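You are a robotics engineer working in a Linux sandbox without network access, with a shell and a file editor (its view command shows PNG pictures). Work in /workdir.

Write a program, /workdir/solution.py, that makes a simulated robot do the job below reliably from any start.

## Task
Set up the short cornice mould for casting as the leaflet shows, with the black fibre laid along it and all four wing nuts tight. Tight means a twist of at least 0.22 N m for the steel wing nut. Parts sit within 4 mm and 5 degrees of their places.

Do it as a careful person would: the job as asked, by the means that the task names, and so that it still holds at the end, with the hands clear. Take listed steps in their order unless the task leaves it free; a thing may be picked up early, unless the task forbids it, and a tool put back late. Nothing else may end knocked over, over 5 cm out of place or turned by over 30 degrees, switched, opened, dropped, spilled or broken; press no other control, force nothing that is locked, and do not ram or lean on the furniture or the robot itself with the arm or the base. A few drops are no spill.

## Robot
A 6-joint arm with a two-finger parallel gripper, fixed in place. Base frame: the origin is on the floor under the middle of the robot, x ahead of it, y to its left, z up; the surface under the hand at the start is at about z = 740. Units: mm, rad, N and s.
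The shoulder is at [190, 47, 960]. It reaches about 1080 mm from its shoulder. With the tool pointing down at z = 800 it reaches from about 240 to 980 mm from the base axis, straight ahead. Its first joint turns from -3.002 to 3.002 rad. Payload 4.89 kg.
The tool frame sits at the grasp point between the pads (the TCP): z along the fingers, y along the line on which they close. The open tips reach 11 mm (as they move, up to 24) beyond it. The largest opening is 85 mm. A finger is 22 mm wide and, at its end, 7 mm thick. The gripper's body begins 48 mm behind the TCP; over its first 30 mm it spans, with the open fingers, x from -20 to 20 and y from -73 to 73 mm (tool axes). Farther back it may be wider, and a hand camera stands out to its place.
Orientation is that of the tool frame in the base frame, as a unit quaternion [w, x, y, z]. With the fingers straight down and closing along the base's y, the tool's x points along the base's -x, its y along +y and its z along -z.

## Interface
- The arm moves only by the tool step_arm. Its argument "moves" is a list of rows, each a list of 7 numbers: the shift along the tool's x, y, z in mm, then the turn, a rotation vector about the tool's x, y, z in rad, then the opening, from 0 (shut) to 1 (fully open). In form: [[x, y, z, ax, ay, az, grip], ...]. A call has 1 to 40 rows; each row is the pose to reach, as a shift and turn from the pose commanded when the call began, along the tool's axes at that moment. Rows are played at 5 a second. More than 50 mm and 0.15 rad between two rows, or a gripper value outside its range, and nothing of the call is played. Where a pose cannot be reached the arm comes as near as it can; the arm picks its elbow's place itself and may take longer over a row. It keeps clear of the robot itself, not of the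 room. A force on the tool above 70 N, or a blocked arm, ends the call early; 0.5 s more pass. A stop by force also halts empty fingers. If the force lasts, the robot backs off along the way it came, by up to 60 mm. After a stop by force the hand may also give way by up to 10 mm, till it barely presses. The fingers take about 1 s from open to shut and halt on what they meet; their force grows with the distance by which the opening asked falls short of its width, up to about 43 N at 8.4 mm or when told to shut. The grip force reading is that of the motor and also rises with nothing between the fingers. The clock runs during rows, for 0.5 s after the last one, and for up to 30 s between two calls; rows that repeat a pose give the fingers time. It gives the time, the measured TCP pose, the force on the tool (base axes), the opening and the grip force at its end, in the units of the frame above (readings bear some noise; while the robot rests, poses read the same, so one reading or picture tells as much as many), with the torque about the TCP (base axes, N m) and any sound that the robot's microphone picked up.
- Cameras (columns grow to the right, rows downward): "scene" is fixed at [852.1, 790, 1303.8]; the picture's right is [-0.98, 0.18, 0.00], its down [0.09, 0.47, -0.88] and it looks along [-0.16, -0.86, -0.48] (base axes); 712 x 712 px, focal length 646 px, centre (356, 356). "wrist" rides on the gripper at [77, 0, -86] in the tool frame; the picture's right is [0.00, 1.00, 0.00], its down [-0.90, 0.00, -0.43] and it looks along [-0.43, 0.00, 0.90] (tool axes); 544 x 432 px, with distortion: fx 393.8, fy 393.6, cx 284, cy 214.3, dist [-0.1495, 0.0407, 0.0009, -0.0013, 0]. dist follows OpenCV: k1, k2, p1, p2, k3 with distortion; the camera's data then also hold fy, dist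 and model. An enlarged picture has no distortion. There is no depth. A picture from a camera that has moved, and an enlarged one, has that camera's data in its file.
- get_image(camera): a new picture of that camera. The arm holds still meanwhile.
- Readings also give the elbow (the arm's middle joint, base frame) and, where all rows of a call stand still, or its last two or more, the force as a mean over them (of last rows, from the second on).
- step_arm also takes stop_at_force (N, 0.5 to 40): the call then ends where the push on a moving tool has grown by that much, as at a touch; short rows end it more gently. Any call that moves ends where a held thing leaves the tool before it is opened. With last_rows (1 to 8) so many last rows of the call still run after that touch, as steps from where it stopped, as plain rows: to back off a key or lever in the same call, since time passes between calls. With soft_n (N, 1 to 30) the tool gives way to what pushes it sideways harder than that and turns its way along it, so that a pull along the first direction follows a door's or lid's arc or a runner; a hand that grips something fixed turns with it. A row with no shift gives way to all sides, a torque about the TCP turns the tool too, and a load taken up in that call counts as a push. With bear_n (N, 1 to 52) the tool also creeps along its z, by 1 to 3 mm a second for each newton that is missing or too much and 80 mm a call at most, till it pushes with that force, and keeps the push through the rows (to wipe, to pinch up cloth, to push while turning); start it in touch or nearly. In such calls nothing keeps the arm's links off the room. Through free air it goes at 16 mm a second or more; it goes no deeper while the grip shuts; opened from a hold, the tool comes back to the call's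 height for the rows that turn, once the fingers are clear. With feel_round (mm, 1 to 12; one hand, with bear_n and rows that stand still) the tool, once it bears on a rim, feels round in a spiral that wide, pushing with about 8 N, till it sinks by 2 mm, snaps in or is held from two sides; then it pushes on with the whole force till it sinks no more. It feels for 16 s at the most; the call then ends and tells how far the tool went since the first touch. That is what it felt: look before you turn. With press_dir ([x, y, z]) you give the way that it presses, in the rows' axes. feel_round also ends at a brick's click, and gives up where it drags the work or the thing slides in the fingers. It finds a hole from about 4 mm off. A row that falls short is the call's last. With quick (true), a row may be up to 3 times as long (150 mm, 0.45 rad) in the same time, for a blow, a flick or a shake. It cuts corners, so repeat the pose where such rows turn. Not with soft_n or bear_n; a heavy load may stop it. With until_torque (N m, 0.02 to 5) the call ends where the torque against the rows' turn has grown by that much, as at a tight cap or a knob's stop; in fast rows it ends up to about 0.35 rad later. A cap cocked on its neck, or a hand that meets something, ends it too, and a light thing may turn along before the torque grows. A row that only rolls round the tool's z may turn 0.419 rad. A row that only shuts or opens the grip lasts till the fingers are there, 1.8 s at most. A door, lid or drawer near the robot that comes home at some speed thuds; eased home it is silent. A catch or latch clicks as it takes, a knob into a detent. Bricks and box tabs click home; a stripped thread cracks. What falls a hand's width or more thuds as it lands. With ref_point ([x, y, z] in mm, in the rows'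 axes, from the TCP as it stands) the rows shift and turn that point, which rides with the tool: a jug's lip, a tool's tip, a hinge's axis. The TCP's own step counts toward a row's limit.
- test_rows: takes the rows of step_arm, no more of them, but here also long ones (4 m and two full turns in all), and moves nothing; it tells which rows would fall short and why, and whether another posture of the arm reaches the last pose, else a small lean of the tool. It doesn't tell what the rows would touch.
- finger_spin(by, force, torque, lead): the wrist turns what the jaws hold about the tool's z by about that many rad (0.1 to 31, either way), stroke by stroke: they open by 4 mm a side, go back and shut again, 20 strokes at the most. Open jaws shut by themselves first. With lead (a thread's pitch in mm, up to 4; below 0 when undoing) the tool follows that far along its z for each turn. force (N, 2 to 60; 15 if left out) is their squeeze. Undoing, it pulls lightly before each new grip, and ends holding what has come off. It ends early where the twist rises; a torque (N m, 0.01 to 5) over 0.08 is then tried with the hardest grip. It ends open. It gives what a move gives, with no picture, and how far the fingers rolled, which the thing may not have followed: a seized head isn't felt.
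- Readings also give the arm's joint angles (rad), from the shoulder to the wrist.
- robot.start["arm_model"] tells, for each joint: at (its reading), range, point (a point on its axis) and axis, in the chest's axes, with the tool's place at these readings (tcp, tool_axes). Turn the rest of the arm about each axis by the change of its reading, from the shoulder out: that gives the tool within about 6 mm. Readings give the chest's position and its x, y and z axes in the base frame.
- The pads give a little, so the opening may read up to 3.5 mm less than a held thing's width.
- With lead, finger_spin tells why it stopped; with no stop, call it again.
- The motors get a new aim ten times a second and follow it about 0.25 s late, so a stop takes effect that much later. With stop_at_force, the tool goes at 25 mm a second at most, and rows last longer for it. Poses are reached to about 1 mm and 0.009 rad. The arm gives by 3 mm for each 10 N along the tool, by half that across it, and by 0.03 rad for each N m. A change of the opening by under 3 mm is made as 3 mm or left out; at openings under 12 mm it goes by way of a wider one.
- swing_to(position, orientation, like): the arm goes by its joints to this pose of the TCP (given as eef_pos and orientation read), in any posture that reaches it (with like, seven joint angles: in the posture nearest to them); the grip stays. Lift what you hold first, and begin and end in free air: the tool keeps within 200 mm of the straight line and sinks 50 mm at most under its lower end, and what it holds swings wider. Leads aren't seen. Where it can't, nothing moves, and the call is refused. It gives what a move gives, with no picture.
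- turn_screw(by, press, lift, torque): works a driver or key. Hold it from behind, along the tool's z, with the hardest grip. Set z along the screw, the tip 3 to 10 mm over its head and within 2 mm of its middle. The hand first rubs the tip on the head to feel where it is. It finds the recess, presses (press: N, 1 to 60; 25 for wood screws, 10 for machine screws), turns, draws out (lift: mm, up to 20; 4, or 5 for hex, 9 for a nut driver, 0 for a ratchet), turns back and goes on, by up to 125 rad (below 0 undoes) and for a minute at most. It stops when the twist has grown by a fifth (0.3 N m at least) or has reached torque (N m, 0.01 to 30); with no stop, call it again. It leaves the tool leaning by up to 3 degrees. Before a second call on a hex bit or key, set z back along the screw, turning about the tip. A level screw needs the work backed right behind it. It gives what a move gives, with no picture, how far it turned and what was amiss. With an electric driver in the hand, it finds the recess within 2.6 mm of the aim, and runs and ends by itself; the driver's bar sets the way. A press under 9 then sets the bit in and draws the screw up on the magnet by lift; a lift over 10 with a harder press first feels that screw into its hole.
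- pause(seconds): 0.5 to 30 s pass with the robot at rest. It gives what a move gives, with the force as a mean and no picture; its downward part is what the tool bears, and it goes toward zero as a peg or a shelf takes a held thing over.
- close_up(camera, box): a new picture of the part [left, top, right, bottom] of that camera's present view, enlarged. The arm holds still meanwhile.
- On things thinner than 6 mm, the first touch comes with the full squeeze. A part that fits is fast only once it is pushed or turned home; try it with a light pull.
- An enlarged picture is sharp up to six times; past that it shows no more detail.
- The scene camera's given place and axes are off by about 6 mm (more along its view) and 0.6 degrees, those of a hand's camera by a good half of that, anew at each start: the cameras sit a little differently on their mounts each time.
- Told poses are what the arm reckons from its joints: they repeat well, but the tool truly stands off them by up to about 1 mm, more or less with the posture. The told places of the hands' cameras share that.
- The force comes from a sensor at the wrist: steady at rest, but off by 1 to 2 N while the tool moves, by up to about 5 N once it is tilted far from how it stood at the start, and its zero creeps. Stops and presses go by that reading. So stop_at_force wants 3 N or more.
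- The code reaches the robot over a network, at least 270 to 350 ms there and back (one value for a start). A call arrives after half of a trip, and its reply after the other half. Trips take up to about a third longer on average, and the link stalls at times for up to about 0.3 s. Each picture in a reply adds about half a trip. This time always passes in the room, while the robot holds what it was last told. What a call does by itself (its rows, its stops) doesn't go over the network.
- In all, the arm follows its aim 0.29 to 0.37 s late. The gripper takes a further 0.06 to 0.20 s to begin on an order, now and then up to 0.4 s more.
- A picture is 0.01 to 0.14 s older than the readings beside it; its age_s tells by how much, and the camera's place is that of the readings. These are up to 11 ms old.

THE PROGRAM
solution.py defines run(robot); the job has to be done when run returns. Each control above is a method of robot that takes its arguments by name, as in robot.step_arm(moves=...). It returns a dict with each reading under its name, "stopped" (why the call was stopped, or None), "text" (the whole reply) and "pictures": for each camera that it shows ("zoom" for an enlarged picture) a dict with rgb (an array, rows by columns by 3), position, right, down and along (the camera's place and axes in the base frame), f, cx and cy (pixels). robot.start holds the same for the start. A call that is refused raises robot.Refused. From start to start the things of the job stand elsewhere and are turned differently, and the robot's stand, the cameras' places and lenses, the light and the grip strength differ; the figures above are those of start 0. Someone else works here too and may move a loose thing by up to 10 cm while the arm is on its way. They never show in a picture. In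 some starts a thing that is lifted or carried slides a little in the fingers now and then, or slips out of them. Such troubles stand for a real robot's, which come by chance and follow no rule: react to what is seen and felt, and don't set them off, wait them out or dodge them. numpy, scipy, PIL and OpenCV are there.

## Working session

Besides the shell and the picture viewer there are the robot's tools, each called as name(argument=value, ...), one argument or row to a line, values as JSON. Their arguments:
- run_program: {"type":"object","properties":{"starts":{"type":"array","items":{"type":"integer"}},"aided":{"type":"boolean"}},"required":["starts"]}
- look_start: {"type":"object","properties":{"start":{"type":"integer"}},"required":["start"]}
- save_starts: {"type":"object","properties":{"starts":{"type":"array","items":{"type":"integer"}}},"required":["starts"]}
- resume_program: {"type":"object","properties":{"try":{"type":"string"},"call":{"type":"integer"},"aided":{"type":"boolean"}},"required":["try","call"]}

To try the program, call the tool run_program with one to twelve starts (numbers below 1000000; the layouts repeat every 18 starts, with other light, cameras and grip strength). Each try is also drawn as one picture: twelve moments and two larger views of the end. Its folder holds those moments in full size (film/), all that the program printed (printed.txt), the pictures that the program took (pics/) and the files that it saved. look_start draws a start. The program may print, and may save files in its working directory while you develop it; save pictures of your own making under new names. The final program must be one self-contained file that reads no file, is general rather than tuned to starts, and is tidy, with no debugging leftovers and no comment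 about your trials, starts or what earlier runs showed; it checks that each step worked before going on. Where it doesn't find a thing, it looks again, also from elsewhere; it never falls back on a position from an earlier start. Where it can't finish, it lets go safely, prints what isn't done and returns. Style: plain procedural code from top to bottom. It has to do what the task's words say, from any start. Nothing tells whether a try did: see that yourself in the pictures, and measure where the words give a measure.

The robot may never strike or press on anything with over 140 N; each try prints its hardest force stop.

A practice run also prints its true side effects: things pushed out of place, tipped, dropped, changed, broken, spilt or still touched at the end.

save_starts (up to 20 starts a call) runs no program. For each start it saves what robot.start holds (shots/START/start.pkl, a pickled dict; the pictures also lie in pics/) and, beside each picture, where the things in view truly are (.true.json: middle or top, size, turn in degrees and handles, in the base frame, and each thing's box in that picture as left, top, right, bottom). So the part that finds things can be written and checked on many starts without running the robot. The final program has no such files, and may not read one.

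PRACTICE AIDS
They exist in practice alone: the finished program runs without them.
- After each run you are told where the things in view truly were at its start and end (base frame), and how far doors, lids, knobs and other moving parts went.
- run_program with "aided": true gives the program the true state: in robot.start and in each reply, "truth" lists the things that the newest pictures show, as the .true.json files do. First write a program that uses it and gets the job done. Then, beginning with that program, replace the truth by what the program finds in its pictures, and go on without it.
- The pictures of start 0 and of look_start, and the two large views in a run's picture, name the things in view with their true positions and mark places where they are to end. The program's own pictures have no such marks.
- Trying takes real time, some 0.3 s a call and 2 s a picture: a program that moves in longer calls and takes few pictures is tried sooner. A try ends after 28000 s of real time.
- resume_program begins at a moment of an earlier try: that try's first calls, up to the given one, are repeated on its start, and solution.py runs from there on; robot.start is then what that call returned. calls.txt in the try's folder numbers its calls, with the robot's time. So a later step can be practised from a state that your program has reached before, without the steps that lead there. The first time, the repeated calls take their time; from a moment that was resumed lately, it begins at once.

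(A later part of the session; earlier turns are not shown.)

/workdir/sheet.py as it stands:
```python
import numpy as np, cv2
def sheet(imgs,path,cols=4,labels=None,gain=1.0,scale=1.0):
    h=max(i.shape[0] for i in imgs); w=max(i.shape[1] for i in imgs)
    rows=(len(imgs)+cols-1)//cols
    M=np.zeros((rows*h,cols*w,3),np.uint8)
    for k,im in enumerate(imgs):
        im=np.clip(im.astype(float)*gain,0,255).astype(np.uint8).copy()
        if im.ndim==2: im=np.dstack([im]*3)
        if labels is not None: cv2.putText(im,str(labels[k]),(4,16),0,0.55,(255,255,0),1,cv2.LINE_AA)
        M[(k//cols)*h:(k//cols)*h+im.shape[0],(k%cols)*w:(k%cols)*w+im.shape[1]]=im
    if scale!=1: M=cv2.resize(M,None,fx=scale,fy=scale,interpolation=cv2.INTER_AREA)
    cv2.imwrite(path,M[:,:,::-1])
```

```bash
cd /workdir; cat src/f_*.py src/g_*.py
```

```text
# ---------------------------------------------------------------- keeping clear of things
# A solid is a 5 x 3 array: a box's centre, its half sizes and its three axes.

def solids(pose, boxes):
    axes = np.broadcast_to(pose[:3, :3].T, (len(boxes), 3, 3))
    return np.concatenate([carry(pose, boxes.mean(1))[:, None], np.diff(boxes, axis=1) / 2, axes], 1)


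def extents(bodies):
    return np.einsum("nk,nkj->nj", bodies[:, 1], abs(bodies[:, 2:]))


def gap(ones, others, most=30.0):
    """The least room between two sets of solids; below zero where they overlap."""
    if not len(ones) or not len(others):
        return most
    rough = abs(ones[:, None, 0] - others[None, :, 0]) - extents(ones)[:, None] - extents(others)[None]
    first, second = np.nonzero(rough.max(2) < most)
    if not len(first):
        return most
    a, b = ones[first], others[second]
    crossed = np.cross(a[:, 2:, None], b[:, None, 2:]).reshape(-1, 9, 3)
    axes = np.concatenate([a[:, 2:], b[:, 2:], crossed / (np.linalg.norm(crossed, axis=2, keepdims=True) + 1e-9)], 1)
    room = abs(axes @ (a[:, 0] - b[:, 0])[..., None])
    for body in (a, b):
        room = room - abs(axes @ body[:, 2:].transpose(0, 2, 1)) @ body[:, 1, :, None]
    room = np.where(abs(axes).sum(2) > 0.5, room[..., 0], -1e3)
    return min(most, room.max(1).min())


def surroundings(cell, *but, floor=0):
    """The solids of all known things, but for those named and the one in the hand."""
    bodies = [solids(pose, boxes) for pose, boxes, _ in blockers(cell, cell.held, *but)]
    return np.concatenate(bodies + [slab(cell.table + floor)])


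def slab(top):
    return solids(shift(0, 0, top), box(2000, 2000, (-200, 0))[None])


def wrist_solids(cell, tool, joints):
    """The arm's last links, with a berth round them."""
    pitch = joints[1] + joints[2] - joints[3]
    link = frame(tool[:3, 3] - cell.links[4] * tool[:3, 2], turn(EZ * joints[0]) @ turn(EY * pitch))
    return np.concatenate([solids(tool, box(46, 46, (-150, -305))[None]),
                           solids(link, np.array([box((-165, 0), 50, 50), box((-160, -45), (-185, 60), 55)]))])


def clearance(cell, tool, opening, others, joints=None):
    bodies = solids(tool, hand_boxes(opening))
    if joints is not None:
        bodies = np.concatenate([bodies, wrist_solids(cell, tool, joints)])
    return gap(bodies, others)


def joint_path(cell, start, goal):
    """Tool poses, a row apart, along a straight line in the joints."""
    count = 1
    while True:
        angles = np.linspace(start, goal, count + 1)
        poses = [forward(cell, joints)[0] for joints in angles]
        stride = max(max(d / 45, a / 0.138) for d, a in map(apart, poses, poses[1:]))
        if stride <= 1:
            return list(zip(poses[1:], angles[1:]))
        count = max(count + 1, int(count * stride))


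def carried(cell, tool, opening, joints=None):
    """The solids of the hand, of its load and, where joint angles are given, of the wrist."""
    bodies = [solids(tool, hand_boxes(opening))]
    if cell.held:
        bodies.append(solids(tool @ inverse(cell.grasp), SHAPES[cell.held.kind]["boxes"]))
    if joints is not None:
        bodies.append(wrist_solids(cell, tool, joints))
    return np.concatenate(bodies)


def lowest(bodies):
    return (bodies[:, 0, 2] - extents(bodies)[:, 2]).min()


def route(cell, goal, opening):
    """A path to a tool pose that clears all that is known, and whatever else may stand on the table."""
    others = surroundings(cell)
    first, last = solve(cell, cell.aim, 0), solve(cell, goal, 0)
    first = cell.joints.copy() if first is None else first
    first[5] = cell.joints[5] + wrap(first[5] - cell.joints[5])

    def room(tool, joints):
        bodies = carried(cell, tool, max(opening, cell.width), joints)
        return np.array([gap(bodies, others), lowest(bodies) - cell.table - CRUISE + 30])

    def raised(tool, joints, height):
        lifted = solve(cell, moved(tool, EZ * max(0, height - tool[2, 3])), 0)
        if lifted is None:
            return joints - np.array([0, 0.35, -0.3, -0.05, 0, 0]) * max(0, height - tool[2, 3]) / 200
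        return np.r_[lifted[:5], joints[5] + wrap(lifted[5] - joints[5])]

    needed = np.minimum(22, np.minimum(room(cell.aim, first), room(goal, last)) - 1)
    low, best = min(cell.aim[2, 3], goal[2, 3]), None
    for rise, draw_in in ((0, 0), (40, 0), (90, 0), (150, 0), (150, 1), (240, 0), (300, 1), (400, 1)):
        stops = [first, raised(cell.aim, first, low + rise), raised(goal, last, low + rise), last]
        if draw_in:
            stops.insert(2, (stops[1] + stops[2]) / 2 + (0, -0.35, 0.4, 0.05, 0, 0))
        path = [step for a, b in zip(stops, stops[1:]) if abs(a - b).max() > 0.01 for step in joint_path(cell, a, b)]
        spare = min([(room(*step) - needed).min() for step in path[:-1]], default=0)
        if best is None or spare > best[0]:
            best = spare, path
        if spare >= 0:
            break
    if best[0] < 0: print('    route short by', best[0], needed)  #dbg
    return [pose for pose, _ in best[1][:-1]] + [goal]


def travel(cell, goal, opening=None):
    """Go to a pose through free air; returns whether nothing stopped the arm."""
    path = route(cell, goal, cell.opening if opening is None else opening)
    return play(cell, path + [goal], opening)


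CRUISE = 75.0
SIGHT = np.array([-0.3, 0.0, 0.954])


def vantage(cell, target, distance, roll=None, lean=None):
    """A free tool pose from which the hand camera sees a point, steeply unless a lean is asked."""
    target, eye = np.asarray(target, float), cell.mount[:3, 3]
    outward = unit((target - cell.pivots[0]) * (1, 1, 0))
    others, options = surroundings(cell), []
    for tilt in (0, 0.25, 0.5, 0.75):
        for nod in (0, 0.3) if lean is None else (lean,):
            for yaw in np.arange(24) * np.pi / 12:
                axes = turn(np.cross(outward, EZ) * tilt) @ turn(EZ * yaw) @ DOWN[:3, :3] @ turn(EY * nod)
                for far in distance * np.array([1, 1.3, 1.7]):
                    tool = frame(target - axes @ (eye + far * SIGHT), axes)
                    joints = solve(cell, tool)
                    if joints is not None:
                        slant = tilt if lean is not None else np.arccos(-axes[2] @ unit(SIGHT))
                        effort = 0.12 * abs(joints - cell.joints).sum() if roll is None else abs(joints[5] - roll)
                        options.append((2 * slant + effort + 1.5 * far / distance, tool, joints))
    for _, tool, joints in sorted(options, key=lambda option: option[0]):
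        if clearance(cell, tool, cell.width, others, joints) >= 30 and not screened(cell, tool, target):
            return tool
    return None


def screened(cell, tool, target):
    """Whether the leaflet stands between the hand camera and a point."""
    eye = (tool @ cell.mount)[:3, 3]
    for thing in cell.things:
        back = inverse(thing.pose)
        if thing.kind == "leaflet" and hidden(carry(back, eye), carry(back, [target]), SHAPES["leaflet"]["boxes"])[0]:
            return True
    return False

# ---------------------------------------------------------------- planning grasps
# A grasp is the tool's pose in the frame of the thing that it holds.

# How far a thing is guided by its seat, and how much of that it may slide down by itself.
ENTRY = {"rule": STUD_TOP, "stop": RULE_TOP, "wad": 0, "lath": 12, "bridge": 12, "pin": 32, "nut": 0}
SLIDE = {"rule": 14, "stop": 16, "wad": 0, "lath": 4, "bridge": 4, "pin": 8, "nut": 0}
SYMMETRY = {"rule": 1, "stop": 2, "wad": 1, "lath": 2, "bridge": 2, "pin": 12, "nut": 2}
PITCHES = (0, -10, 10, -20, 20, -30, 30, -40, 40, -50, 50)
LEANS = (0, -8, 8, -17, 17, -28, 28, -38, 38)


def holds(thing):
    """Where a thing can be pinched: cost, frame of the finger tips' lowest point, width, hand pitches and leans.

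    A hold that costs FETCH or more only serves to carry the thing to a better spot.
    """
    def bar(width, lows, spots, rate):
        return [(abs(x) * rate + abs(low - lows[0]) / 4, shift(x, 0, low), width, PITCHES, LEANS)
                for low in lows for x in spots]

    if thing.kind == "rule":
        return bar(30, (19, 25), (0, -15, 15), 0.1)
    if thing.kind == "stop":
        return bar(12, (29, 35), (0, -12, 12, -24, 24), 0.05)
    if thing.kind == "lath":
        return bar(14, (4, 9), range(-160, 161, 20), 0.025)
    if thing.kind == "bridge":
        return bar(18, (13.5, 19), range(-75, 76, 15), 0.05)
    if thing.kind == "pin":
        return [(0.3 * (low - 34), shift(0, 0, low) @ spin(EZ, yaw), 14, PITCHES + (-62, 62), (0,))
                for low in (34, 38) for yaw in np.arange(12) * np.pi / 12]
    if thing.kind == "wad":
        return [((FETCH + abs(yaw)) * bool(yaw), shift(-9 * np.cos(yaw) ** 2, 0, 2.5) @ spin(EZ, yaw),
                 38 + 34 * np.sin(yaw) ** 2, PITCHES, (0,)) for yaw in np.radians(np.arange(-75, 91, 15))]
    if thing.pose[2, 2] > 0.7:
        return [(0, shift(0, 0, 7) @ spin(EZ, np.pi / 2), 41, (0,), (0,))]
    level = spin(EX, -np.sign(thing.pose[2, 1]) * np.pi / 2)
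    return [((14.5 - z) / 4 + (low + 6.3) / 3, shift(0, 0, z) @ level @ shift(0, 0, low) @ spin(EZ, np.pi / 2), 41,
             PITCHES, (0,)) for z in (14.5, 10, 6) for low in (-6.3, -3.8)] + [
        (FETCH + 1, shift(0, 0, 9.5) @ level @ shift(0, 0, -6.3), 19, PITCHES, (0,))]


FETCH = 10


def grasps(thing):
    """All ways to take a thing, the best first. A hand that leans across a thing rolls it into its pads."""
    options = []
    for cost, base, width, pitches, leans in holds(thing):
        for pitch in np.radians(pitches):
            rise = 7 * np.cos(pitch) + 11 * abs(np.sin(pitch))
            for yaw in (0, np.pi):
                pose = base @ shift(0, 0, rise) @ spin(EZ, yaw) @ DOWN @ spin(EY, pitch) @ shift(0, 0, 7 - tip(width))
                options += [SimpleNamespace(cost=cost + 2 * abs(pitch) + 1.5 * bool(lean) + 4 * abs(lean), pose=pose,
                                            lean=lean, width=width, fetch=cost >= FETCH) for lean in np.radians(leans)]
    return sorted(options, key=lambda option: option.cost)


def closing_pose(cell, thing, grasp):
    """Where the tool shuts for a grasp, with the finger tips kept off the table."""
    reach = tip(grasp.width) - 8
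    tool = thing.pose @ grasp.pose @ shift(0, 0, reach) @ spin(EX, grasp.lean) @ shift(0, 0, -reach)
    pads = solids(tool, hand_boxes(grasp.width + 14 * bool(grasp.lean))[5:])
    return moved(tool, EZ * max(0, cell.table + 1.2 - lowest(pads)))


def above(cell, tool, height):
    """The tool raised, and drawn toward the robot where its reach calls for that."""
    inward = unit((cell.pivots[0] - tool[:3, 3]) * (1, 1, 0))
    poses = [moved(tool, height * EZ + pull * inward) for pull in (0, 10, 20, 35, 60, 100)]
    return next((pose for pose in poses if solve(cell, pose, 0.7) is not None), poses[-1])


def approach(cell, thing, tool, opening):
    """The poses by which the tool comes in: above all that stands on the table, then just short of the thing."""
    low = lowest(solids(tool, hand_boxes(opening)[5:]))
    top = carry(thing.pose, corners(SHAPES[thing.kind]["boxes"]))[..., 2].max() - 12 * (thing.kind == "rule")
    near = tool @ shift(0, 0, -(top + 6 - low) / max(-tool[2, 2], 0.5))
    return above(cell, near, max(25, cell.table + CRUISE - top - 6)), near


def pick_cost(cell, thing, tool, width, others):
    """The cost of coming in to a pose, and the best opening for that; None where it can't be done."""
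    joints = solve(cell, tool)
    if joints is None or clearance(cell, tool, width + 5, others, joints) < 0.8:
        return None
    hover, near = approach(cell, thing, tool, width)
    if any(solve(cell, pose, 0.3) is None for pose in (hover, near, moved(tool, 15 * EZ))):
        return None
    if clearance(cell, tool, width, slab(cell.table), joints) < 0.9:
        return None
    own, best = solids(thing.pose, SHAPES[thing.kind]["boxes"]), (0.8, None)
    for opening in np.minimum(85, width + np.array([20, 16, 12, 9, 7, 5])):
        inner = gap(solids(tool, hand_boxes(opening)), own)
        outer = min(clearance(cell, pose, opening, others, joints) for pose in (tool, blend(tool, near, 0.5), near, hover))
        if min(inner, outer) > best[0]:
            best = min(inner, outer), opening
        if outer > inner:
            break
    return best[1] and (8 / best[0] + 2 * (1 + tool[2, 2]) + 0.02 * abs(joints[5] - cell.joints[5]), best[1])


def place_cost(cell, kind, grasp, width, goal, others):
    """The cost of letting a thing go at a goal, and how far above it; None where it can't be done."""
    tool = goal @ grasp
    joints = solve(cell, tool)
    if joints is None or solve(cell, moved(tool, EZ * (ENTRY[kind] + 50)), 0.7) is None:
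        return None
    for slide in np.arange(0, SLIDE[kind] + 1, 2):
        room = min(clearance(cell, moved(tool, EZ * (slide + d)), width + 7, others, joints) for d in (0, 20))
        if room > 1:
            return 1 / room + 0.05 * slide + 0.01 * abs(joints[5]), slide
    return None


def best_goal(cell, kind, grasp, width, goals, others):
    """Of goals with their costs, the one at which a held thing is best let go: cost, goal, slide."""
    best = None
    for cost, goal in sorted(goals, key=lambda option: option[0]):
        if best and cost + 0.3 > best[0] and cost > 0:
            break
        result = place_cost(cell, kind, grasp, width, goal, others)
        if result and (best is None or cost + result[0] < best[0]):
            best = cost + result[0], goal, result[1]
    return best


def plan_pick(cell, thing, goals=None):
    """The best way to take a thing so that it can be let go at one of the goals, or else to fetch it."""
    others, best = surroundings(cell, thing), None
    for grasp in grasps(thing):
        if best and grasp.cost + 1 > best.cost:
            break
        tool = closing_pose(cell, thing, grasp)
        held = grasp.pose if grasp.lean else inverse(thing.pose) @ tool
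        raised = apart(held, grasp.pose)[0]
        taking = raised < 7 and not (goals and grasp.fetch) and pick_cost(cell, thing, tool, grasp.width, others[:-1])
        if not taking:
            continue
        cost = grasp.cost + taking[0] + 0.2 * raised + 2 * sum(
            distance < 6 and angle < 0.15 for distance, angle in (apart(tool, other) for other in thing.misses))
        if goals and (best is None or cost < best.cost):
            placing = best_goal(cell, thing.kind, held, grasp.width, goals, others)
            cost += placing[0] if placing else np.inf
        if cost < (best.cost if best else np.inf):
            best = SimpleNamespace(cost=cost, thing=thing, grasp=grasp, opening=taking[1])
    return best


def free_spots(cell, thing):
    """Poses on the table, with their costs, at which a thing lies as it does now with room all round."""
    others = np.concatenate([surroundings(cell, thing)[:-1], solids(cell.bed.pose, box(230, 130, 60)[None])])
    boxes = SHAPES[thing.kind]["boxes"]
    level = frame(axes=thing.pose[:3, :3]) if thing.kind == "nut" else spin(EZ, heading(thing.pose[:3, 0]))
    level = moved(level, EZ * -lowest(solids(level, boxes)))
    spots = []
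    for spot in chart(cell.bed.pose @ shift(0, -50, -PLATE), (560, 160), 40).points.reshape(-1, 3):
        reach = np.linalg.norm((spot - cell.pivots[0])[:2])
        for yaw in np.arange(12) * np.pi / 6 if 480 < reach < 800 else ():
            pose = frame(spot) @ spin(EZ, yaw) @ level
            bodies = solids(pose, boxes)
            room = gap(bodies, others, 70)
            if room > 30 and (abs(carry(inverse(cell.bed.pose) @ pose, corners(boxes))[..., :2]) < (600, 245)).all():
                spots.append((1 + (70 - room) / 10 + np.linalg.norm(spot - thing.pose[:3, 3]) / 300, pose))
    return spots


def variants(kind, pose):
    """The poses in which a thing fills the same place, each with no cost."""
    return [(0, pose @ spin(EZ, 2 * np.pi * k / SYMMETRY[kind])) for k in range(SYMMETRY[kind])]


def stands(cell):
    """Poses, with their costs, from which a wing nut that is let go comes to stand on a side rule."""
    return [(abs(lean - 0.35) + abs(yaw) + 2 * (side > 0),
             cell.bed.pose @ shift(0, side * STUD_Y, RULE_TOP + 7.5 * np.sin(lean)) @ spin(EZ, yaw + flip)
             @ spin(EX, lean * (1 if flip else -1)))
            for side in SIDES for yaw in (0, -0.4, 0.4) for flip in (0, np.pi) for lean in np.radians([5, 17, 28])]


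# ---------------------------------------------------------------- the mould

CORE_TOP = 32.0


def mould():
    """The places in the leaflet's order. Each names the places that it rests on, and where along it."""
    def place(name, kind, pose, *rests):
        return SimpleNamespace(name=name, kind=kind, pose=pose, rests=rests, thing=None, done=False)

    across = spin(EZ, np.pi / 2)
    hands, depths = {-1: "left", 1: "right"}, {-1: "near", 1: "far"}
    rules = {b: place(f"{depths[b]} side rule", "rule", shift(0, b * STUD_Y, 0) @ spin(EZ, np.pi * (b > 0)))
             for b in (1, -1)}
    nuts = [place(f"{depths[b]} {hands[a]} wing nut", "nut", shift(a * STUD_X, b * STUD_Y, RULE_TOP))
            for b in (1, -1) for a in SIDES]
    stops = {a: place(f"{hands[a]} end stop", "stop", shift(a * GROOVE_X, 0, 0) @ across,
                      *[(rules[b], b * 63) for b in SIDES]) for a in SIDES}
    wads = [place(f"{name} fibre wad", "wad", shift(x, 0, CORE_TOP))
            for name, x in (("left", -100), ("middle", 0), ("right", 100))]
    laths = [place(f"{depths[b]} lath", "lath", shift(0, b * NOTCH_Y, NOTCH_Z),
                   *[(stops[a], a * GROOVE_X) for a in SIDES]) for b in (1, -1)]
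    bridges = {a: place(f"{hands[a]} bridge", "bridge", shift(a * PEG_X, 0, RULE_TOP) @ across,
                        *[(rules[b], b * STUD_Y) for b in SIDES]) for a in SIDES}
    pins = [place(f"{depths[b]} {hands[a]} pin", "pin", shift(a * PEG_X, b * PIN_Y, RULE_TOP + BRIDGE_TOP - 32),
                  (bridges[a], 0)) for a in SIDES for b in (1, -1)]
    return [*rules.values(), *nuts, *stops.values(), *wads, *laths, *bridges.values(), *pins]


def seat(cell, place):
    """Where a place really is: it goes with the things that it rests on."""
    drawn = cell.bed.pose @ place.pose
    if not place.rests:
        return drawn
    ends = carry(drawn, [x * EX for _, x in place.rests])
    real = np.array([carry(under.thing.pose @ inverse(cell.bed.pose @ under.pose), end)
                     for (under, _), end in zip(place.rests, ends)])
    yaw = wrap(heading(real[-1] - real[0]) - heading(ends[-1] - ends[0]))
    return frame(drawn[:3, 3] + (real - ends).mean(0) * (1, 1, 0), turn(EZ * yaw) @ drawn[:3, :3])
```

```bash
cd /workdir; cat src/h_*.py src/i_*.py
```

```text
# ---------------------------------------------------------------- looking round

SURE = {"rack": 0.45, "rule": 0.4, "lath": 0.42, "bridge": 0.35, "stop": 0.3, "wad": 0.62, "pin": 0.4, "nut": 0.65}


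def new_thing(cell, kind, pose):
    thing = SimpleNamespace(kind=kind, pose=pose, placed=False, misses=[])
    cell.things.append(thing)
    return thing


def forget(cell, thing):
    cell.things = [other for other in cell.things if other is not thing]


def middle(thing):
    boxes = SHAPES[thing.kind]["boxes"]
    return carry(thing.pose, (boxes.min((0, 1)) + boxes.max((0, 1))) / 2)


def outer_points(thing):
    return carry(thing.pose, corners(SHAPES[thing.kind]["boxes"]).reshape(-1, 3))


def visit(cell, target, distance, roll=None, lean=None):
    """Take the hand camera to where it sees a point; returns whether it got there."""
    tool = vantage(cell, target, distance, roll, lean)
    return tool is not None and travel(cell, tool, None if cell.held else 85)


def find_bed(cell):
    """Find the bed, and use it to learn how the hand camera really sits on its mount."""
    picture = cell.robot.start["pictures"]["scene"]
    spots = [pose[:3, 3] for _, _, pose in bed_guesses(as_view(picture, camera_frame(picture)))]
    spots += [cell.pivots[0] * (1, 1, 0) + turn(EZ * yaw) @ point(680, 0, TABLE) for yaw in (0, -0.7, 0.7, -1.4, 1.4)]
    for spot in spots:
        if visit(cell, spot, 520):
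            first = look(cell)
            _, share, pose = bed_guesses(first)[0]
            if share > 0.7:
                break
    else:
        return False
    pose[2, 3] = TABLE + PLATE
    cell.bed = new_thing(cell, "bed", fit(SHAPES["bed"], pose, [first], (10, 10, 0, 0, 0, 0.1), (6, 3, 2))[0])
    cell.berth = new_thing(cell, "berth", cell.bed.pose)
    stops = list(zip(np.linspace(-2.7, 2.7, 8), (0.35, -0.2, 0, 0.35, -0.2, 0.35, 0, -0.2), (0, 2, 3, 1, 2, 0, 1, 3)))
    wide, close = [], []
    for roll, lean, stud in stops[::-1] if cell.joints[5] > 0 else stops:
        ends = carry(cell.bed.pose, [STUDS[stud], STUDS[stud] * (1, 1, 0)])
        if visit(cell, ends[0], 190, roll, lean):
            wide.append(look(cell))
            close.append(look(cell, ends, 25))
    play_room = (4, 4, 6, 0.01, 0.01, 0.01)
    pose, _, rough = fit(SHAPES["bed"], cell.bed.pose, [first] + wide, (10, 10, 3, 0, 0, 0.1), (16, 10, 6, 3), (), play_room)
    views = [dict(view, eye=view["eye"] @ rough) for view in wide + close]
    cell.bed.pose, share, fine = fit(SHAPES["bed"], pose, views, (10, 10, 10, 0, 0, 0.1), (3, 2, 1, 0.6), (), play_room)
    cell.correction = rough @ fine
    cell.table = cell.bed.pose[2, 3] - PLATE
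    print('bed', cell.bed.pose[:3, 3], np.degrees(heading(cell.bed.pose[:3, 0])), share, cell.correction[:3, 3])  #dbg
    return share > 0.7


def sweep(cell, nudge=0.0):
    """Pictures of the whole table."""
    views = []
    for x, y in ((-150, -150), (-450, -150), (-450, 130), (-170, 100), (170, 100), (450, 150), (450, -130), (150, -150)):
        if visit(cell, carry(cell.bed.pose, (x + nudge, y + nudge, -PLATE)), 400):
            views.append(look(cell))
        if y == 100 and visit(cell, carry(cell.bed.pose, (0.6 * x, 230, 120)), 380, lean=-0.2):
            views.append(look(cell))
    return views


def gather(cell, views, grid):
    """Find whatever is still missing; returns whether all things are known."""
    for kind, count in COUNTS.items():
        while sum(thing.kind == kind for thing in cell.things) < count:
            score, share, pose = find(cell, kind, views, grid)
            print('  found', kind, round(float(score), 2), round(float(share), 2), (inverse(cell.bed.pose) @ pose)[:3, 3], 'up', pose[2, :3])  #dbg
            if score < SURE[kind] or share < 0.45:
                break
            new_thing(cell, kind, pose)
    return all(sum(thing.kind == kind for thing in cell.things) == count for kind, count in COUNTS.items())


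def whole_table(cell):
    return chart(cell.bed.pose @ shift(0, 40, -PLATE), (660, 340), 2)


def survey(cell):
    """Find the leaflet and every loose thing, looking again from elsewhere for any that is missing."""
    views = []
    for nudge in (0, 60, -60):
        views += sweep(cell, nudge)
        cell.wood = wood_colour(cell.bed.pose, views)
        if cell.berth:
            pose, share = find_leaflet(cell, views)
            print('leaflet', (inverse(cell.bed.pose) @ pose)[:3, 3], share)  #dbg
            if share > 0.7:
                forget(cell, cell.berth)
                cell.berth = None
                new_thing(cell, "leaflet", pose)
        if gather(cell, views, whole_table(cell)):
            return


def look_again(cell, thing):
    """Find a thing anew that isn't where it was: near there at first, then all over the table."""
    print('  look again', thing.kind)  #dbg
    spot = np.r_[middle(thing)[:2], cell.table]
    forget(cell, thing)
    rise(cell)
    views = []
    for aside in (point(-90, -40, 0), point(90, -40, 0), point(0, 60, 0)):
        if visit(cell, spot + cell.bed.pose[:3, :3] @ aside, 340):
            views.append(look(cell))
    half = 130 + np.abs(SHAPES[thing.kind]["boxes"]).max()
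    if not gather(cell, views, chart(frame(spot, cell.bed.pose[:3, :3]), (half, half), 2)):
        survey(cell)
    for other in cell.things[-1:]:
        if other.kind == thing.kind and apart(other.pose, thing.pose)[0] < 8:
            other.misses = thing.misses


def rise(cell):
    """Lift the hand, and what it holds, above all that stands on the table."""
    height = cell.table + CRUISE + 10 - lowest(carried(cell, cell.aim, cell.width))
    if height > 1:
        go(cell, above(cell, cell.aim, height), step=25)


def presence(cell, thing, view):
    """How far a picture shows a thing's colour where it should be; None if that spot is out of sight."""
    boxes = SHAPES[thing.kind]["boxes"]
    shares = np.linspace(0.15, 0.85, 9)[:, None, None]
    centres, lengths = boxes.mean(1), (boxes[:, 1] - boxes[:, 0]) * EX
    points = carry(thing.pose, (centres + (shares - 0.5) * lengths).reshape(-1, 3))
    pixels, depth = project(view, points)
    seen = in_picture(view, pixels, 4) & (depth > 30)
    for pose, solid, grow in view["blockers"] + blockers(cell, thing):
        back = inverse(pose)
        seen &= ~hidden(carry(back, view["eye"][:3, 3]), carry(back, points), solid, grow + 1)
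    if seen.sum() < max(4, 0.2 * len(points)):
        return None
    return sample(tint(cell, view, thing.kind), pixels[seen]).mean()


def strays(cell, view):
    """The loose things that a picture shows not to be where they were."""
    loose = [thing for thing in cell.things if thing.kind in COUNTS and not thing.placed and thing is not cell.held]
    levels = [(presence(cell, thing, view), thing) for thing in loose]
    print('    presence', [(t.kind, round(float(v), 2)) for v, t in levels if v is not None and v < 0.6])  #dbg
    return [thing for level, thing in levels if level is not None and level < 0.25]


def refit(cell, thing, views, reaches=(4, 2, 1)):
    """Measure a thing that lies loose; returns whether the pictures show it."""
    pose, share = settle(cell, thing.kind, thing.pose, views, reaches, thing)
    if len(views) > 2 or share < 0.6:
        free, better, _ = fit(SHAPES[thing.kind], thing.pose, views, (3, 3, 3, 0.1, 0.1, 0.1), (5, 3, 2, 1), blockers(cell, thing))
        if better > share + 0.08:
            pose, share = free, better
    print('    refit', thing.kind, round(share, 2), (inverse(thing.pose) @ pose)[:3, 3], 1000 * turn_of(inverse(thing.pose) @ pose))  #dbg
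    if share > 0.5:
        thing.pose = pose
    return share > 0.5


def measure_grasp(cell, view=None):
    """Measure how the thing sits in the fingers; returns whether it is there at all."""
    thing = cell.held
    thing.pose = cell.tool @ inverse(cell.grasp)
    if cell.width < 0.6 * cell.gripped:
        return False
    if view is None:
        view = look(cell, outer_points(thing), 14)
    form, axes = SHAPES[thing.kind], abs(cell.grasp[:3, 1])
    sway = 1 - axes
    twist = 0.15 if thing.kind == "wad" else 0.0
    pose, share, _ = fit(form, thing.pose, [view], np.r_[0.5 + 0.3 * sway, 0.006 + 0.01 * axes + twist * EZ], (2, 1, 0.6))
    slid, better, _ = fit(form, thing.pose, [view], np.r_[0.7 + 6 * sway, 0.02 + 0.15 * axes + twist * EZ], (9, 6, 4, 2, 1, 0.6))
    print('    in hand', thing.kind, round(share, 2), (inverse(thing.pose) @ pose)[:3, 3], 1000 * turn_of(inverse(thing.pose) @ pose), '| slid', round(better, 2), (inverse(thing.pose) @ slid)[:3, 3], 1000 * turn_of(inverse(thing.pose) @ slid), 'w', cell.width)  #dbg
    thing.pose = slid if better > share + 0.08 else pose
    cell.grasp = inverse(thing.pose) @ cell.tool
    return True

# ---------------------------------------------------------------- picking and placing

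def pick(cell, plan):
    """Take a thing as planned and lift it; returns whether it is in the hand."""
    thing, grasp = plan.thing, plan.grasp
    print('  pick', thing.kind, 'cost', round(plan.cost, 1), 'at', (inverse(cell.bed.pose) @ thing.pose)[:3, 3], 'open', plan.opening, 'lean', round(grasp.lean, 2), 'G', grasp.pose[:3, 3], grasp.pose[:3, 2])  #dbg
    views = []
    if thing.kind == "pin" and visit(cell, middle(thing), 200, lean=-0.25):
        views = [look(cell, outer_points(thing), 12)] * 2
    hover, _ = approach(cell, thing, closing_pose(cell, thing, grasp), plan.opening)
    if not travel(cell, hover, plan.opening):
        return retire(cell, thing)
    wide = look(cell)
    lost = strays(cell, wide)
    if not lost and not refit(cell, thing, views + [wide if thing.kind in ("rule", "lath") else look(cell, outer_points(thing))]):
        lost = [thing]
    for other in lost:
        look_again(cell, other)
    if lost:
        return False
    tool = closing_pose(cell, thing, grasp)
    hover, near = approach(cell, thing, tool, plan.opening)
    if not go(cell, near, step=20):
        return retire(cell, thing)
    trim(cell, near, (0, 0, 40))
    arrived = go(cell, moved(cell.aim, tool[:3, 3] - near[:3, 3]), stop_at_force=5)
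    print('    down', arrived, (inverse(tool) @ cell.tool)[:3, 3], cell.force)  #dbg
    if not arrived and apart(cell.tool, tool)[0] > 2.5:
        thing.misses.append(tool)
        go(cell, near)
        return retire(cell, thing)
    jaws(cell, 0)
    print('    shut', cell.width, cell.force)  #dbg
    least = 0.4 * grasp.width if grasp.fetch else grasp.width - 6
    if not least < cell.width < grasp.width + (12 if grasp.fetch else 4):
        thing.misses.append(tool)
        jaws(cell, plan.opening)
        go(cell, near)
        return retire(cell, thing)
    held = grasp.pose if grasp.lean else inverse(thing.pose) @ cell.tool
    cell.held, cell.gripped = thing, cell.width
    cell.grasp = held if grasp.fetch else squared(held, grasp.pose)
    go(cell, moved(cell.aim, 15 * EZ), step=5)
    rise(cell)
    return holding(cell)


def squared(held, planned):
    """The grasp once the pads have centred the thing and turned it flat against them."""
    change = inverse(planned) @ held
    return planned @ frame(change[:3, 3] * (1, 0, 1), turn(turn_of(change) * EY))


def retire(cell, thing):
    """After a failed approach: find the thing anew."""
    print('    retire', cell.stopped)  #dbg
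    look_again(cell, thing)
    return False


def holding(cell, view=None):
    """Check the grasp; a thing that has slipped out is looked for."""
    if measure_grasp(cell, view):
        return True
    thing, cell.held = cell.held, None
    print('    LOST', thing.kind, cell.width, cell.stopped, (inverse(cell.bed.pose) @ thing.pose)[:3, 3])  #dbg
    look_again(cell, thing)
    return False


def bring(cell, goal, height):
    """Carry the held thing to a height over a goal; returns whether it is still in the hand."""
    for _ in range(3):
        tool = above(cell, goal @ cell.grasp, height)
        arrived = travel(cell, tool)
        if not holding(cell):
            return False
        if arrived:
            break
    return True


def let_go(cell, pose):
    """Open the fingers a little and draw them off a thing that rests at a pose."""
    thing = cell.held
    jaws(cell, cell.width + 9)
    thing.pose, cell.held = pose, None
    hover, near = approach(cell, thing, cell.aim, cell.opening)
    play(cell, line(cell.aim, near, 10) + line(near, hover, 20) + [hover])


def set_down(cell, goals):
    """Put the held thing down at the best of some poses; returns whether it got there."""
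    thing = cell.held
    choice = best_goal(cell, thing.kind, cell.grasp, cell.width, goals, surroundings(cell, floor=-3))
    if choice is None:
        return False
    goal = choice[1]
    if not bring(cell, goal, max(30, cell.table + CRUISE - goal[2, 3])):
        return False
    go(cell, moved(goal @ cell.grasp, 8 * EZ), step=15)
    go(cell, moved(cell.aim, (goal[2, 3] - (cell.tool @ inverse(cell.grasp))[2, 3] + 0.3) * EZ), step=2, stop_at_force=3)
    print('    set down', (inverse(goal) @ cell.tool @ inverse(cell.grasp))[:3, 3], cell.force, cell.stopped)  #dbg
    let_go(cell, goal)
    return True


def park(cell):
    """Put the held thing on a free spot of the table, or, failing that, down where it is."""
    thing = cell.held
    if not set_down(cell, free_spots(cell, thing)) and cell.held:
        go(cell, moved(cell.aim, -250 * EZ), step=5, stop_at_force=4)
        let_go(cell, cell.tool @ inverse(cell.grasp))
        look_again(cell, thing)


def fetch(cell, thing):
    """Carry a thing to where it is easy to take; returns whether there was a way to do that."""
    plan = plan_pick(cell, thing)
    if plan and pick(cell, plan):
        park(cell)
        if any(other is thing for other in cell.things):
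            look_again(cell, thing)
    return plan is not None


def take(cell, kind, goals):
    """Get a loose thing of a kind into the hand, held so that it can be let go at one of the goals."""
    for _ in range(8):
        loose = [thing for thing in cell.things if thing.kind == kind and not thing.placed]
        if not loose:
            survey(cell)
            loose = [thing for thing in cell.things if thing.kind == kind and not thing.placed]
            if not loose:
                return False
        plans = [plan for plan in (plan_pick(cell, thing, goals(thing)) for thing in loose) if plan]
        if plans:
            if pick(cell, min(plans, key=lambda plan: plan.cost)):
                return True
        elif not any(fetch(cell, thing) for thing in loose):
            return False
    return False


def align(cell, place, height):
    """Hold the thing at a height over its seat, as measured in one picture with what it is to rest on."""
    thing = cell.held
    for _ in range(2):
        tool = moved(seat(cell, place), height * EZ) @ cell.grasp
        go(cell, tool, step=15)
        thing.pose = cell.tool @ inverse(cell.grasp)
        view = look(cell, np.vstack([outer_points(thing), carry(seat(cell, place), (0, 0, 20))]), 20)
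        if not holding(cell, view):
            return False
        for under in [under.thing for under, _ in place.rests]:
            pose, share, _ = fit(SHAPES[under.kind], under.pose, [view], (0.4, 0.4, 0.2, 0, 0, 0.002), (1.5, 0.8), blockers(cell, under))
            print('    under', under.kind, round(share, 2), (inverse(under.pose) @ pose)[:3, 3])  #dbg
            if share > 0.6:
                under.pose = pose
        distance, angle = apart(tool, moved(seat(cell, place), height * EZ) @ cell.grasp)
        if distance < 2 and angle < 0.02:
            break
    trim(cell, moved(seat(cell, place), height * EZ) @ cell.grasp, inverse(cell.grasp)[:3, 3])
    print('    aligned', (inverse(seat(cell, place)) @ cell.tool @ inverse(cell.grasp))[:3, 3], 1000 * turn_of(inverse(seat(cell, place)) @ cell.tool @ inverse(cell.grasp)))  #dbg
    return True


def height_over(cell, goal):
    return (cell.tool @ inverse(cell.grasp))[2, 3] - goal[2, 3]


def lower(cell, goal, height, force):
    """Lower the held thing till it is at a height over a goal, or touches; returns how high it then is."""
    go(cell, moved(cell.aim, (height - height_over(cell, goal)) * EZ), step=2.5, stop_at_force=force)
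    print('    lower', height, (inverse(goal) @ cell.tool @ inverse(cell.grasp))[:3, 3], cell.force, cell.moment, bool(cell.stopped))  #dbg
    return height_over(cell, goal)


def insert(cell, place):
    """Put the held thing into its seat; returns whether it was let go there."""
    thing, entry = cell.held, ENTRY[place.kind]
    choice = best_goal(cell, thing.kind, cell.grasp, cell.width, variants(thing.kind, seat(cell, place)), surroundings(cell))
    if choice is None:
        return False
    cell.grasp = inverse(seat(cell, place)) @ choice[1] @ cell.grasp
    if not bring(cell, seat(cell, place), entry + 35):
        return False
    for _ in range(3):
        if not align(cell, place, entry + 7):
            return False
        goal, upright = seat(cell, place), cell.aim[:3, :3]
        room = place_cost(cell, thing.kind, cell.grasp, cell.width, goal, surroundings(cell))
        if room is None:
            break
        height = lower(cell, goal, room[1] - 1.5 * (room[1] == 0), 3.5)
        if entry and height > max(entry - 5, room[1] + 2):
            play(cell, [cell.aim] * 3, bear_n=6, feel_round=3, press_dir=(-cell.aim[2, :3]).tolist())
            print('    felt', (inverse(goal) @ cell.tool @ inverse(cell.grasp))[:3, 3], cell.force, cell.text[-300:].split('\n')[-1])  #dbg
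            play(cell, [frame(cell.tool[:3, 3], upright)] * 2)
            height = height_over(cell, goal)
        if entry and room[1] + 2 < height < entry - 3:
            height = lower(cell, goal, room[1], 7)
        if not entry or height < max(room[1] + 2.5, entry - 25):
            let_go(cell, goal)
            return True
        go(cell, frame(cell.tool[:3, 3] + (entry + 7 - height) * EZ, upright), step=8)
    rise(cell)
    return False


def inspect(cell, place, thing, views=None):
    """Measure a thing at its place; returns whether it sits there."""
    if views is None:
        views = [look(cell, outer_points(thing), 15)]
        if visit(cell, middle(thing), 300 if thing.kind in ("rule", "lath") else 190, lean=0.3):
            views.append(look(cell, outer_points(thing), 15))
    give = (3, 3, 1, 0.1, 0.05, 0.1) if thing.kind == "wad" else (3, 1.5, 0.4, 0.01, 0.002, 0.01)
    pose, share, _ = fit(SHAPES[thing.kind], thing.pose, views, give, (5, 3, 2, 1), blockers(cell, thing))
    error = inverse(cell.bed.pose @ place.pose) @ pose
    print('    inspect', place.name, round(share, 2), error[:3, 3], np.degrees(turn_of(error)))  #dbg
    if share > 0.5:
        thing.pose = pose
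    return share > 0.5 and np.linalg.norm(error[:3, 3]) < 3.2 and abs(turn_of(error)[2]) < np.radians(3.5)


def fill(cell, place):
    """Get a thing to its place, trying again where that fails."""
    for _ in range(5):
        if not take(cell, place.kind, lambda thing: variants(place.kind, seat(cell, place))):
            return False
        thing = cell.held
        if not insert(cell, place):
            if cell.held:
                park(cell)
        elif inspect(cell, place, thing):
            thing.placed, place.thing = True, thing
            return True
    return False
```

```bash
cd /workdir; cat src/j_*.py src/k_*.py x_dev.py dev.py
```

```text
# ---------------------------------------------------------------- wing nuts

LEAD, WRIST_END, SNUG, TIGHT = 1.25, 2.8, 0.15, 0.42


def nut_goals(cell, place, thing):
    """A nut that lies is first stood on a side rule; one that stands goes on its stud."""
    if thing.pose[2, 2] < 0.7:
        return stands(cell)
    return [(0, moved(seat(cell, place), (STUD_TOP - RULE_TOP) * EZ) @ spin(EZ, yaw)) for yaw in np.arange(4) * np.pi / 2]


def on_axis(cell, spot, roll):
    """The tool straight down at a spot, with the wrist at a given angle."""
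    joints = solve(cell, frame(spot) @ DOWN, 0)
    return frame(spot) @ DOWN @ spin(EZ, roll - joints[5])


def roll_by(cell, angle, sink=0.0, step=0.4, **options):
    """Roll the tool about its axis (above zero tightens) while it sinks."""
    count = int(np.ceil(abs(angle) / step))
    poses = [moved(cell.aim @ spin(EZ, angle * k / count), -sink * k / count * EZ) for k in range(1, count + 1)]
    done = True
    for first in range(0, count, int(3 / step)):
        done = done and play(cell, poses[first:first + int(3 / step)], **options)
    return done


def start_thread(cell, place):
    """Set the held nut on its stud and turn it till it has caught; returns how far it has gone down, or None."""
    top = moved(seat(cell, place), (STUD_TOP - RULE_TOP) * EZ)
    goal = on_axis(cell, carry(top, cell.grasp[2, 3] * EZ), -WRIST_END) @ inverse(cell.grasp)
    goal = frame(top[:3, 3]) @ spin(EZ, heading(goal[:3, 0]))
    if not bring(cell, goal, 30):
        return None
    for attempt in range(4):
        go(cell, moved(goal, 6 * EZ) @ cell.grasp, step=12)
        if not holding(cell):
            return None
        aside = 0.7 * bool(attempt) * turn(EZ * 2.1 * attempt) @ EX
        trim(cell, moved(goal, 6 * EZ + aside) @ cell.grasp, inverse(cell.grasp)[:3, 3])
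        print('    nut over', (inverse(top) @ cell.tool @ inverse(cell.grasp))[:3, 3], 'j6', cell.joints[5])  #dbg
        free = cell.force
        lower(cell, goal, -4, 3)
        play(cell, [moved(cell.aim, -EZ)] * 3)
        print('    pressed', height_over(cell, goal), cell.force - free)  #dbg
        if roll_by(cell, 2 * WRIST_END, 2 * WRIST_END * LEAD / (2 * np.pi), 0.13, until_torque=0.2):
            play(cell, [cell.aim] * 2)
            depth = -height_over(cell, goal)
            print('    turned', (inverse(top) @ cell.tool @ inverse(cell.grasp))[:3, 3], cell.force - free, cell.moment)  #dbg
            for lift in (2, 1, 1):
                play(cell, [moved(cell.aim, lift * EZ)] * 3)
                print('    pull', height_over(cell, goal), cell.force - free)  #dbg
                if free[2] - cell.force[2] > 2.5:
                    play(cell, [frame(cell.tool[:3, 3] - EZ, cell.aim[:3, :3])] * 2)
                    return depth
        print('    not caught', cell.stopped)  #dbg
        roll_by(cell, -WRIST_END - cell.joints[5], -2, 0.13)
    rise(cell)
    return None


def grip_wings(cell, spot, yaw, base):
    """Roll the open hand back and shut it on the faces of a nut's wings; returns whether it has them."""
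    lowest_roll = -WRIST_END + 0.1
    tool = frame(np.r_[spot[:2], base + 11 + tip(3)]) @ spin(EZ, yaw) @ DOWN
    roll = lowest_roll + (solve(cell, tool, 0)[5] - lowest_roll) % np.pi
    play(cell, [cell.aim] * 4, 48)
    go(cell, frame(tool[:3, 3], cell.aim[:3, :3]))
    roll_by(cell, roll - cell.joints[5])
    for _ in range(3):
        play(cell, [cell.aim] * 2, 0)
        play(cell, [cell.aim], 0) if cell.width > 5 else None
        print('    wings', cell.width, 'j6', round(cell.joints[5], 2), 'tips', round(cell.tool[2, 3] - tip(3) - base, 1), cell.force, cell.moment)  #dbg
        if cell.width < 6:
            break
        jaws(cell, 20)
        go(cell, moved(cell.aim, 2 * EZ))
    return 1.5 < cell.width < 6


def see_nut(cell, thing, give):
    pose, share, _ = fit(SHAPES["nut"], thing.pose, [look(cell, outer_points(thing), 10)], give, (3, 2, 1, 0.6))
    print('    see nut', round(share, 2), (inverse(thing.pose) @ pose)[:3, 3], 1000 * turn_of(inverse(thing.pose) @ pose))  #dbg
    if share > 0.5:
        thing.pose = pose
    return share > 0.5


def run_down(cell, place, thing):
    """Turn a nut down its stud, half a turn at a time, and tighten it; returns the twist that it bore."""
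    home = seat(cell, place)[:3, 3]
    for _ in range(16):
        if not grip_wings(cell, home, heading(thing.pose[:3, 0]), thing.pose[2, 3]):
            return 0.0
        wings, zero = inverse(thing.pose) @ cell.tool, cell.moment[2]
        angle = WRIST_END - cell.joints[5]
        roll_by(cell, angle, min(angle * LEAD / (2 * np.pi), thing.pose[2, 3] - home[2]), 0.25, until_torque=SNUG)
        snug = bool(cell.stopped)
        play(cell, [cell.aim] * 2)
        twist = cell.moment[2] - zero
        print('    stroke', round(angle, 2), 'z', round(thing.pose[2, 3] - home[2], 1), 'twist', round(twist, 3), cell.force, snug)  #dbg
        while snug and twist < TIGHT and cell.joints[5] < WRIST_END + 0.12:
            play(cell, [cell.aim @ spin(EZ, np.clip(0.6 * (TIGHT - twist), 0.03, 0.12))] * 2)
            twist = cell.moment[2] - zero
            print('      tighten', round(twist, 3), round(cell.joints[5], 2), cell.width)  #dbg
        turned = cell.tool @ inverse(wings)
        thing.pose = frame(np.r_[home[:2], max(home[2], turned[2, 3])]) @ spin(EZ, heading(turned[:3, 0]))
        if twist >= TIGHT:
            return twist
    return 0.0


def fasten(cell, place):
    """Get a wing nut on to its stud and tight."""
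    for _ in range(8):
        if not take(cell, "nut", lambda thing: nut_goals(cell, place, thing)):
            return False
        thing = cell.held
        if thing.pose[2, 2] < 0.7:
            if set_down(cell, stands(cell)):
                thing.pose = frame(thing.pose[:3, 3] * (1, 1, 0) + (cell.bed.pose[2, 3] + RULE_TOP) * EZ) @ spin(EZ, heading(thing.pose[:3, 0]))
        else:
            depth = start_thread(cell, place)
            if depth is not None:
                thing.pose = frame(seat(cell, place)[:3, 3] + (STUD_TOP - RULE_TOP - 1) * EZ) @ spin(EZ, heading((cell.tool @ inverse(cell.grasp))[:3, 0]))
                cell.held, thing.placed, place.thing = None, True, thing
                twist = run_down(cell, place, thing)
                play(cell, [cell.aim] * 3, 30)
                go(cell, moved(cell.aim, 35 * EZ), step=12)
                return see_nut(cell, thing, (0.5, 0.5, 1, 0, 0, 0.3)) and twist >= TIGHT
        if cell.held:
            park(cell)
    return False

# ---------------------------------------------------------------- the job

def hemmed_in(cell, places):
    """The loose things that could no longer be taken when their turn comes."""
    later, stuck = SimpleNamespace(**vars(cell)), []
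    kinds = list(dict.fromkeys(place.kind for place in places))
    for step, kind in enumerate(kinds):
        built = [SimpleNamespace(kind=place.kind, pose=cell.bed.pose @ place.pose) for place in places if place.kind in kinds[:step]]
        for thing in [thing for thing in cell.things if thing.kind == kind]:
            later.things = built + [other for other in cell.things if other.kind not in kinds[:step + 1]]
            if plan_pick(later, thing) is None:
                stuck.append(thing)
    return stuck


def prepare(cell, places):
    if not find_bed(cell):
        return False
    survey(cell)
    for thing in hemmed_in(cell, places):
        fetch(cell, thing)
    return True


def build(cell, places):
    for place in places:
        if not place.done:
            place.done = fasten(cell, place) if place.kind == "nut" else fill(cell, place)
            if not place.done:
                return


def run(robot):
    cell, places = connect(robot), mould()
    if prepare(cell, places):
        build(cell, places)
    if cell.held:
        park(cell)
    go(cell, above(cell, cell.aim, 120))
    missing = [place.name for place in places if not place.done]
    print("Not done: " + ", ".join(missing) if missing else "The mould is set up.")

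# ---- dev wrapper
import pickle, os, json, time, traceback
np.set_printoptions(suppress=True, precision=1, linewidth=250)
class Proxy:
    def __init__(s, robot, n=0): s.r=robot; s.n=n; s.start=robot.start; s.Refused=robot.Refused; s.t=0
    def __getattr__(s, name):
        f=getattr(s.r,name)
        def call(**k):
            s.n+=1; r=f(**k); s.t=r.get('time_s',s.t)
            if name=='close_up': print('      [pic',s.n,']',end='')
            if r.get('stopped') and 'stop_at_force' not in k and 'until_torque' not in k: print('    STOPPED',s.n,r['stopped'])
            for l in r.get('text','').split('\n'):
                if 'sound' in l.lower() or 'heard' in l.lower() or 'thud' in l.lower(): print('    SOUND',s.n,l[:200])
            return r
        return call
CFG=json.load(open('/workdir/cfg.json'))
def save(cell,places,tag):
    r=cell.robot; cell.robot=None
    pickle.dump((cell,places,r.n),open(f'state_{r.n:04d}_{tag}.pkl','wb')); cell.robot=r
    print(f'== {tag} call {r.n} t={r.t:.0f} cpu={time.process_time():.0f}',flush=True)
def build(cell, places):
    for place in places:
        if not place.done:
            save(cell,places,place.name.replace(' ','_'))
            if place.name==CFG.get('until'): return
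            place.done = fasten(cell, place) if place.kind == "nut" else fill(cell, place)
            if not place.done: return
    save(cell,places,'end')
_run=run; _connect=connect; _mould=mould; _prepare=prepare
def run(robot):
    global connect,mould,prepare
    if CFG.get('state'):
        cell,places,n=pickle.load(open(CFG['state'],'rb')); cell.robot=Proxy(robot,n); note(cell,robot.start)
        connect=lambda r:cell; mould=lambda:places; prepare=lambda c,p:True
    try: _run(Proxy(robot))
    except Exception: print(traceback.format_exc())
import glob,pickle,os,sys,json,time
import numpy as np,cv2
from sheet import sheet
def load(upto='z'):
    g={}
    src=''.join(open(f).read() for f in sorted(glob.glob('/workdir/src/*.py')) if os.path.basename(f)[0]<=upto)
    open('/tmp/dev_src.py','w').write(src)
    exec(compile(src,'/tmp/dev_src.py','exec'),g); return g
def draw(g,view,items,gain=1.3):
    im=np.clip(view['rgb']*gain,0,255).astype(np.uint8).copy()
    for form,pose in items:
        if isinstance(form,str): form=g['SHAPES'][form]
        eye=g['carry'](g['inverse'](pose),view['eye'][:3,3])
        if not len(form['edges']) and not form['rings']:
            form=g['shape']([e for b in form['boxes'] for e in g['prism']([(b[0,0],b[0,1]),(b[1,0],b[0,1]),(b[1,0],b[1,1]),(b[0,0],b[1,1])],2,b[0,2],b[1,2])])
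        P,_=g['outline'](form,eye,np.clip(8*np.linalg.norm(eye)/view['f'],0.7,6))
        u,d=g['project'](view,g['carry'](pose,P))
        for x,y in u[(d>20)&g['in_picture'](view,u)]: cv2.circle(im,(int(x*16),int(y*16)),12,(0,255,255),-1,cv2.LINE_AA,4)
    return im
def data(g,L):
    D=pickle.load(open(f'/workdir/data/{L}.pkl','rb'))
    for k in ('first','cal','survey','leaf'):
        for v in D[k]: v['soft']=cv2.GaussianBlur(v['rgb'].astype(np.float32),(0,0),0.8)
    D['scene']['soft']=cv2.GaussianBlur(D['scene']['rgb'].astype(np.float32),(0,0),0.8)
    return D
def truth(L): return json.load(open(f'/workdir/shots/{L}/pics/000_scene.true.json'))['things']
KIND={'green side rule':'rule','red end stop':'stop','pine lath':'lath','blue bridge':'bridge','fibre wad':'wad','brass pin':'pin','steel wing nut':'nut'}
def true_poses(g,things):
    out=[]
    for t in things:
        k=KIND.get(t['name'])
        if k is None: continue
        yaw=np.radians(t['yaw'])+(np.pi/2 if k in('stop','bridge') else 0)
        out.append((k,g['frame']([t['centre'][0],t['centre'][1],t['foot_top_z'][0]],g['turn'](g['EZ']*yaw)),t))
    return out
def d0(g):
    V=pickle.load(open('/workdir/d0.pkl','rb'))
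    C=g['frame']([1.06,0.22,-4.36],g['turn'](np.array([0,0.48,0.33])/300))
    return [dict(g['as_view'](v['pic'],g['camera_frame'](v['pic'])@C),tag=v['tag']) for v in V]
```

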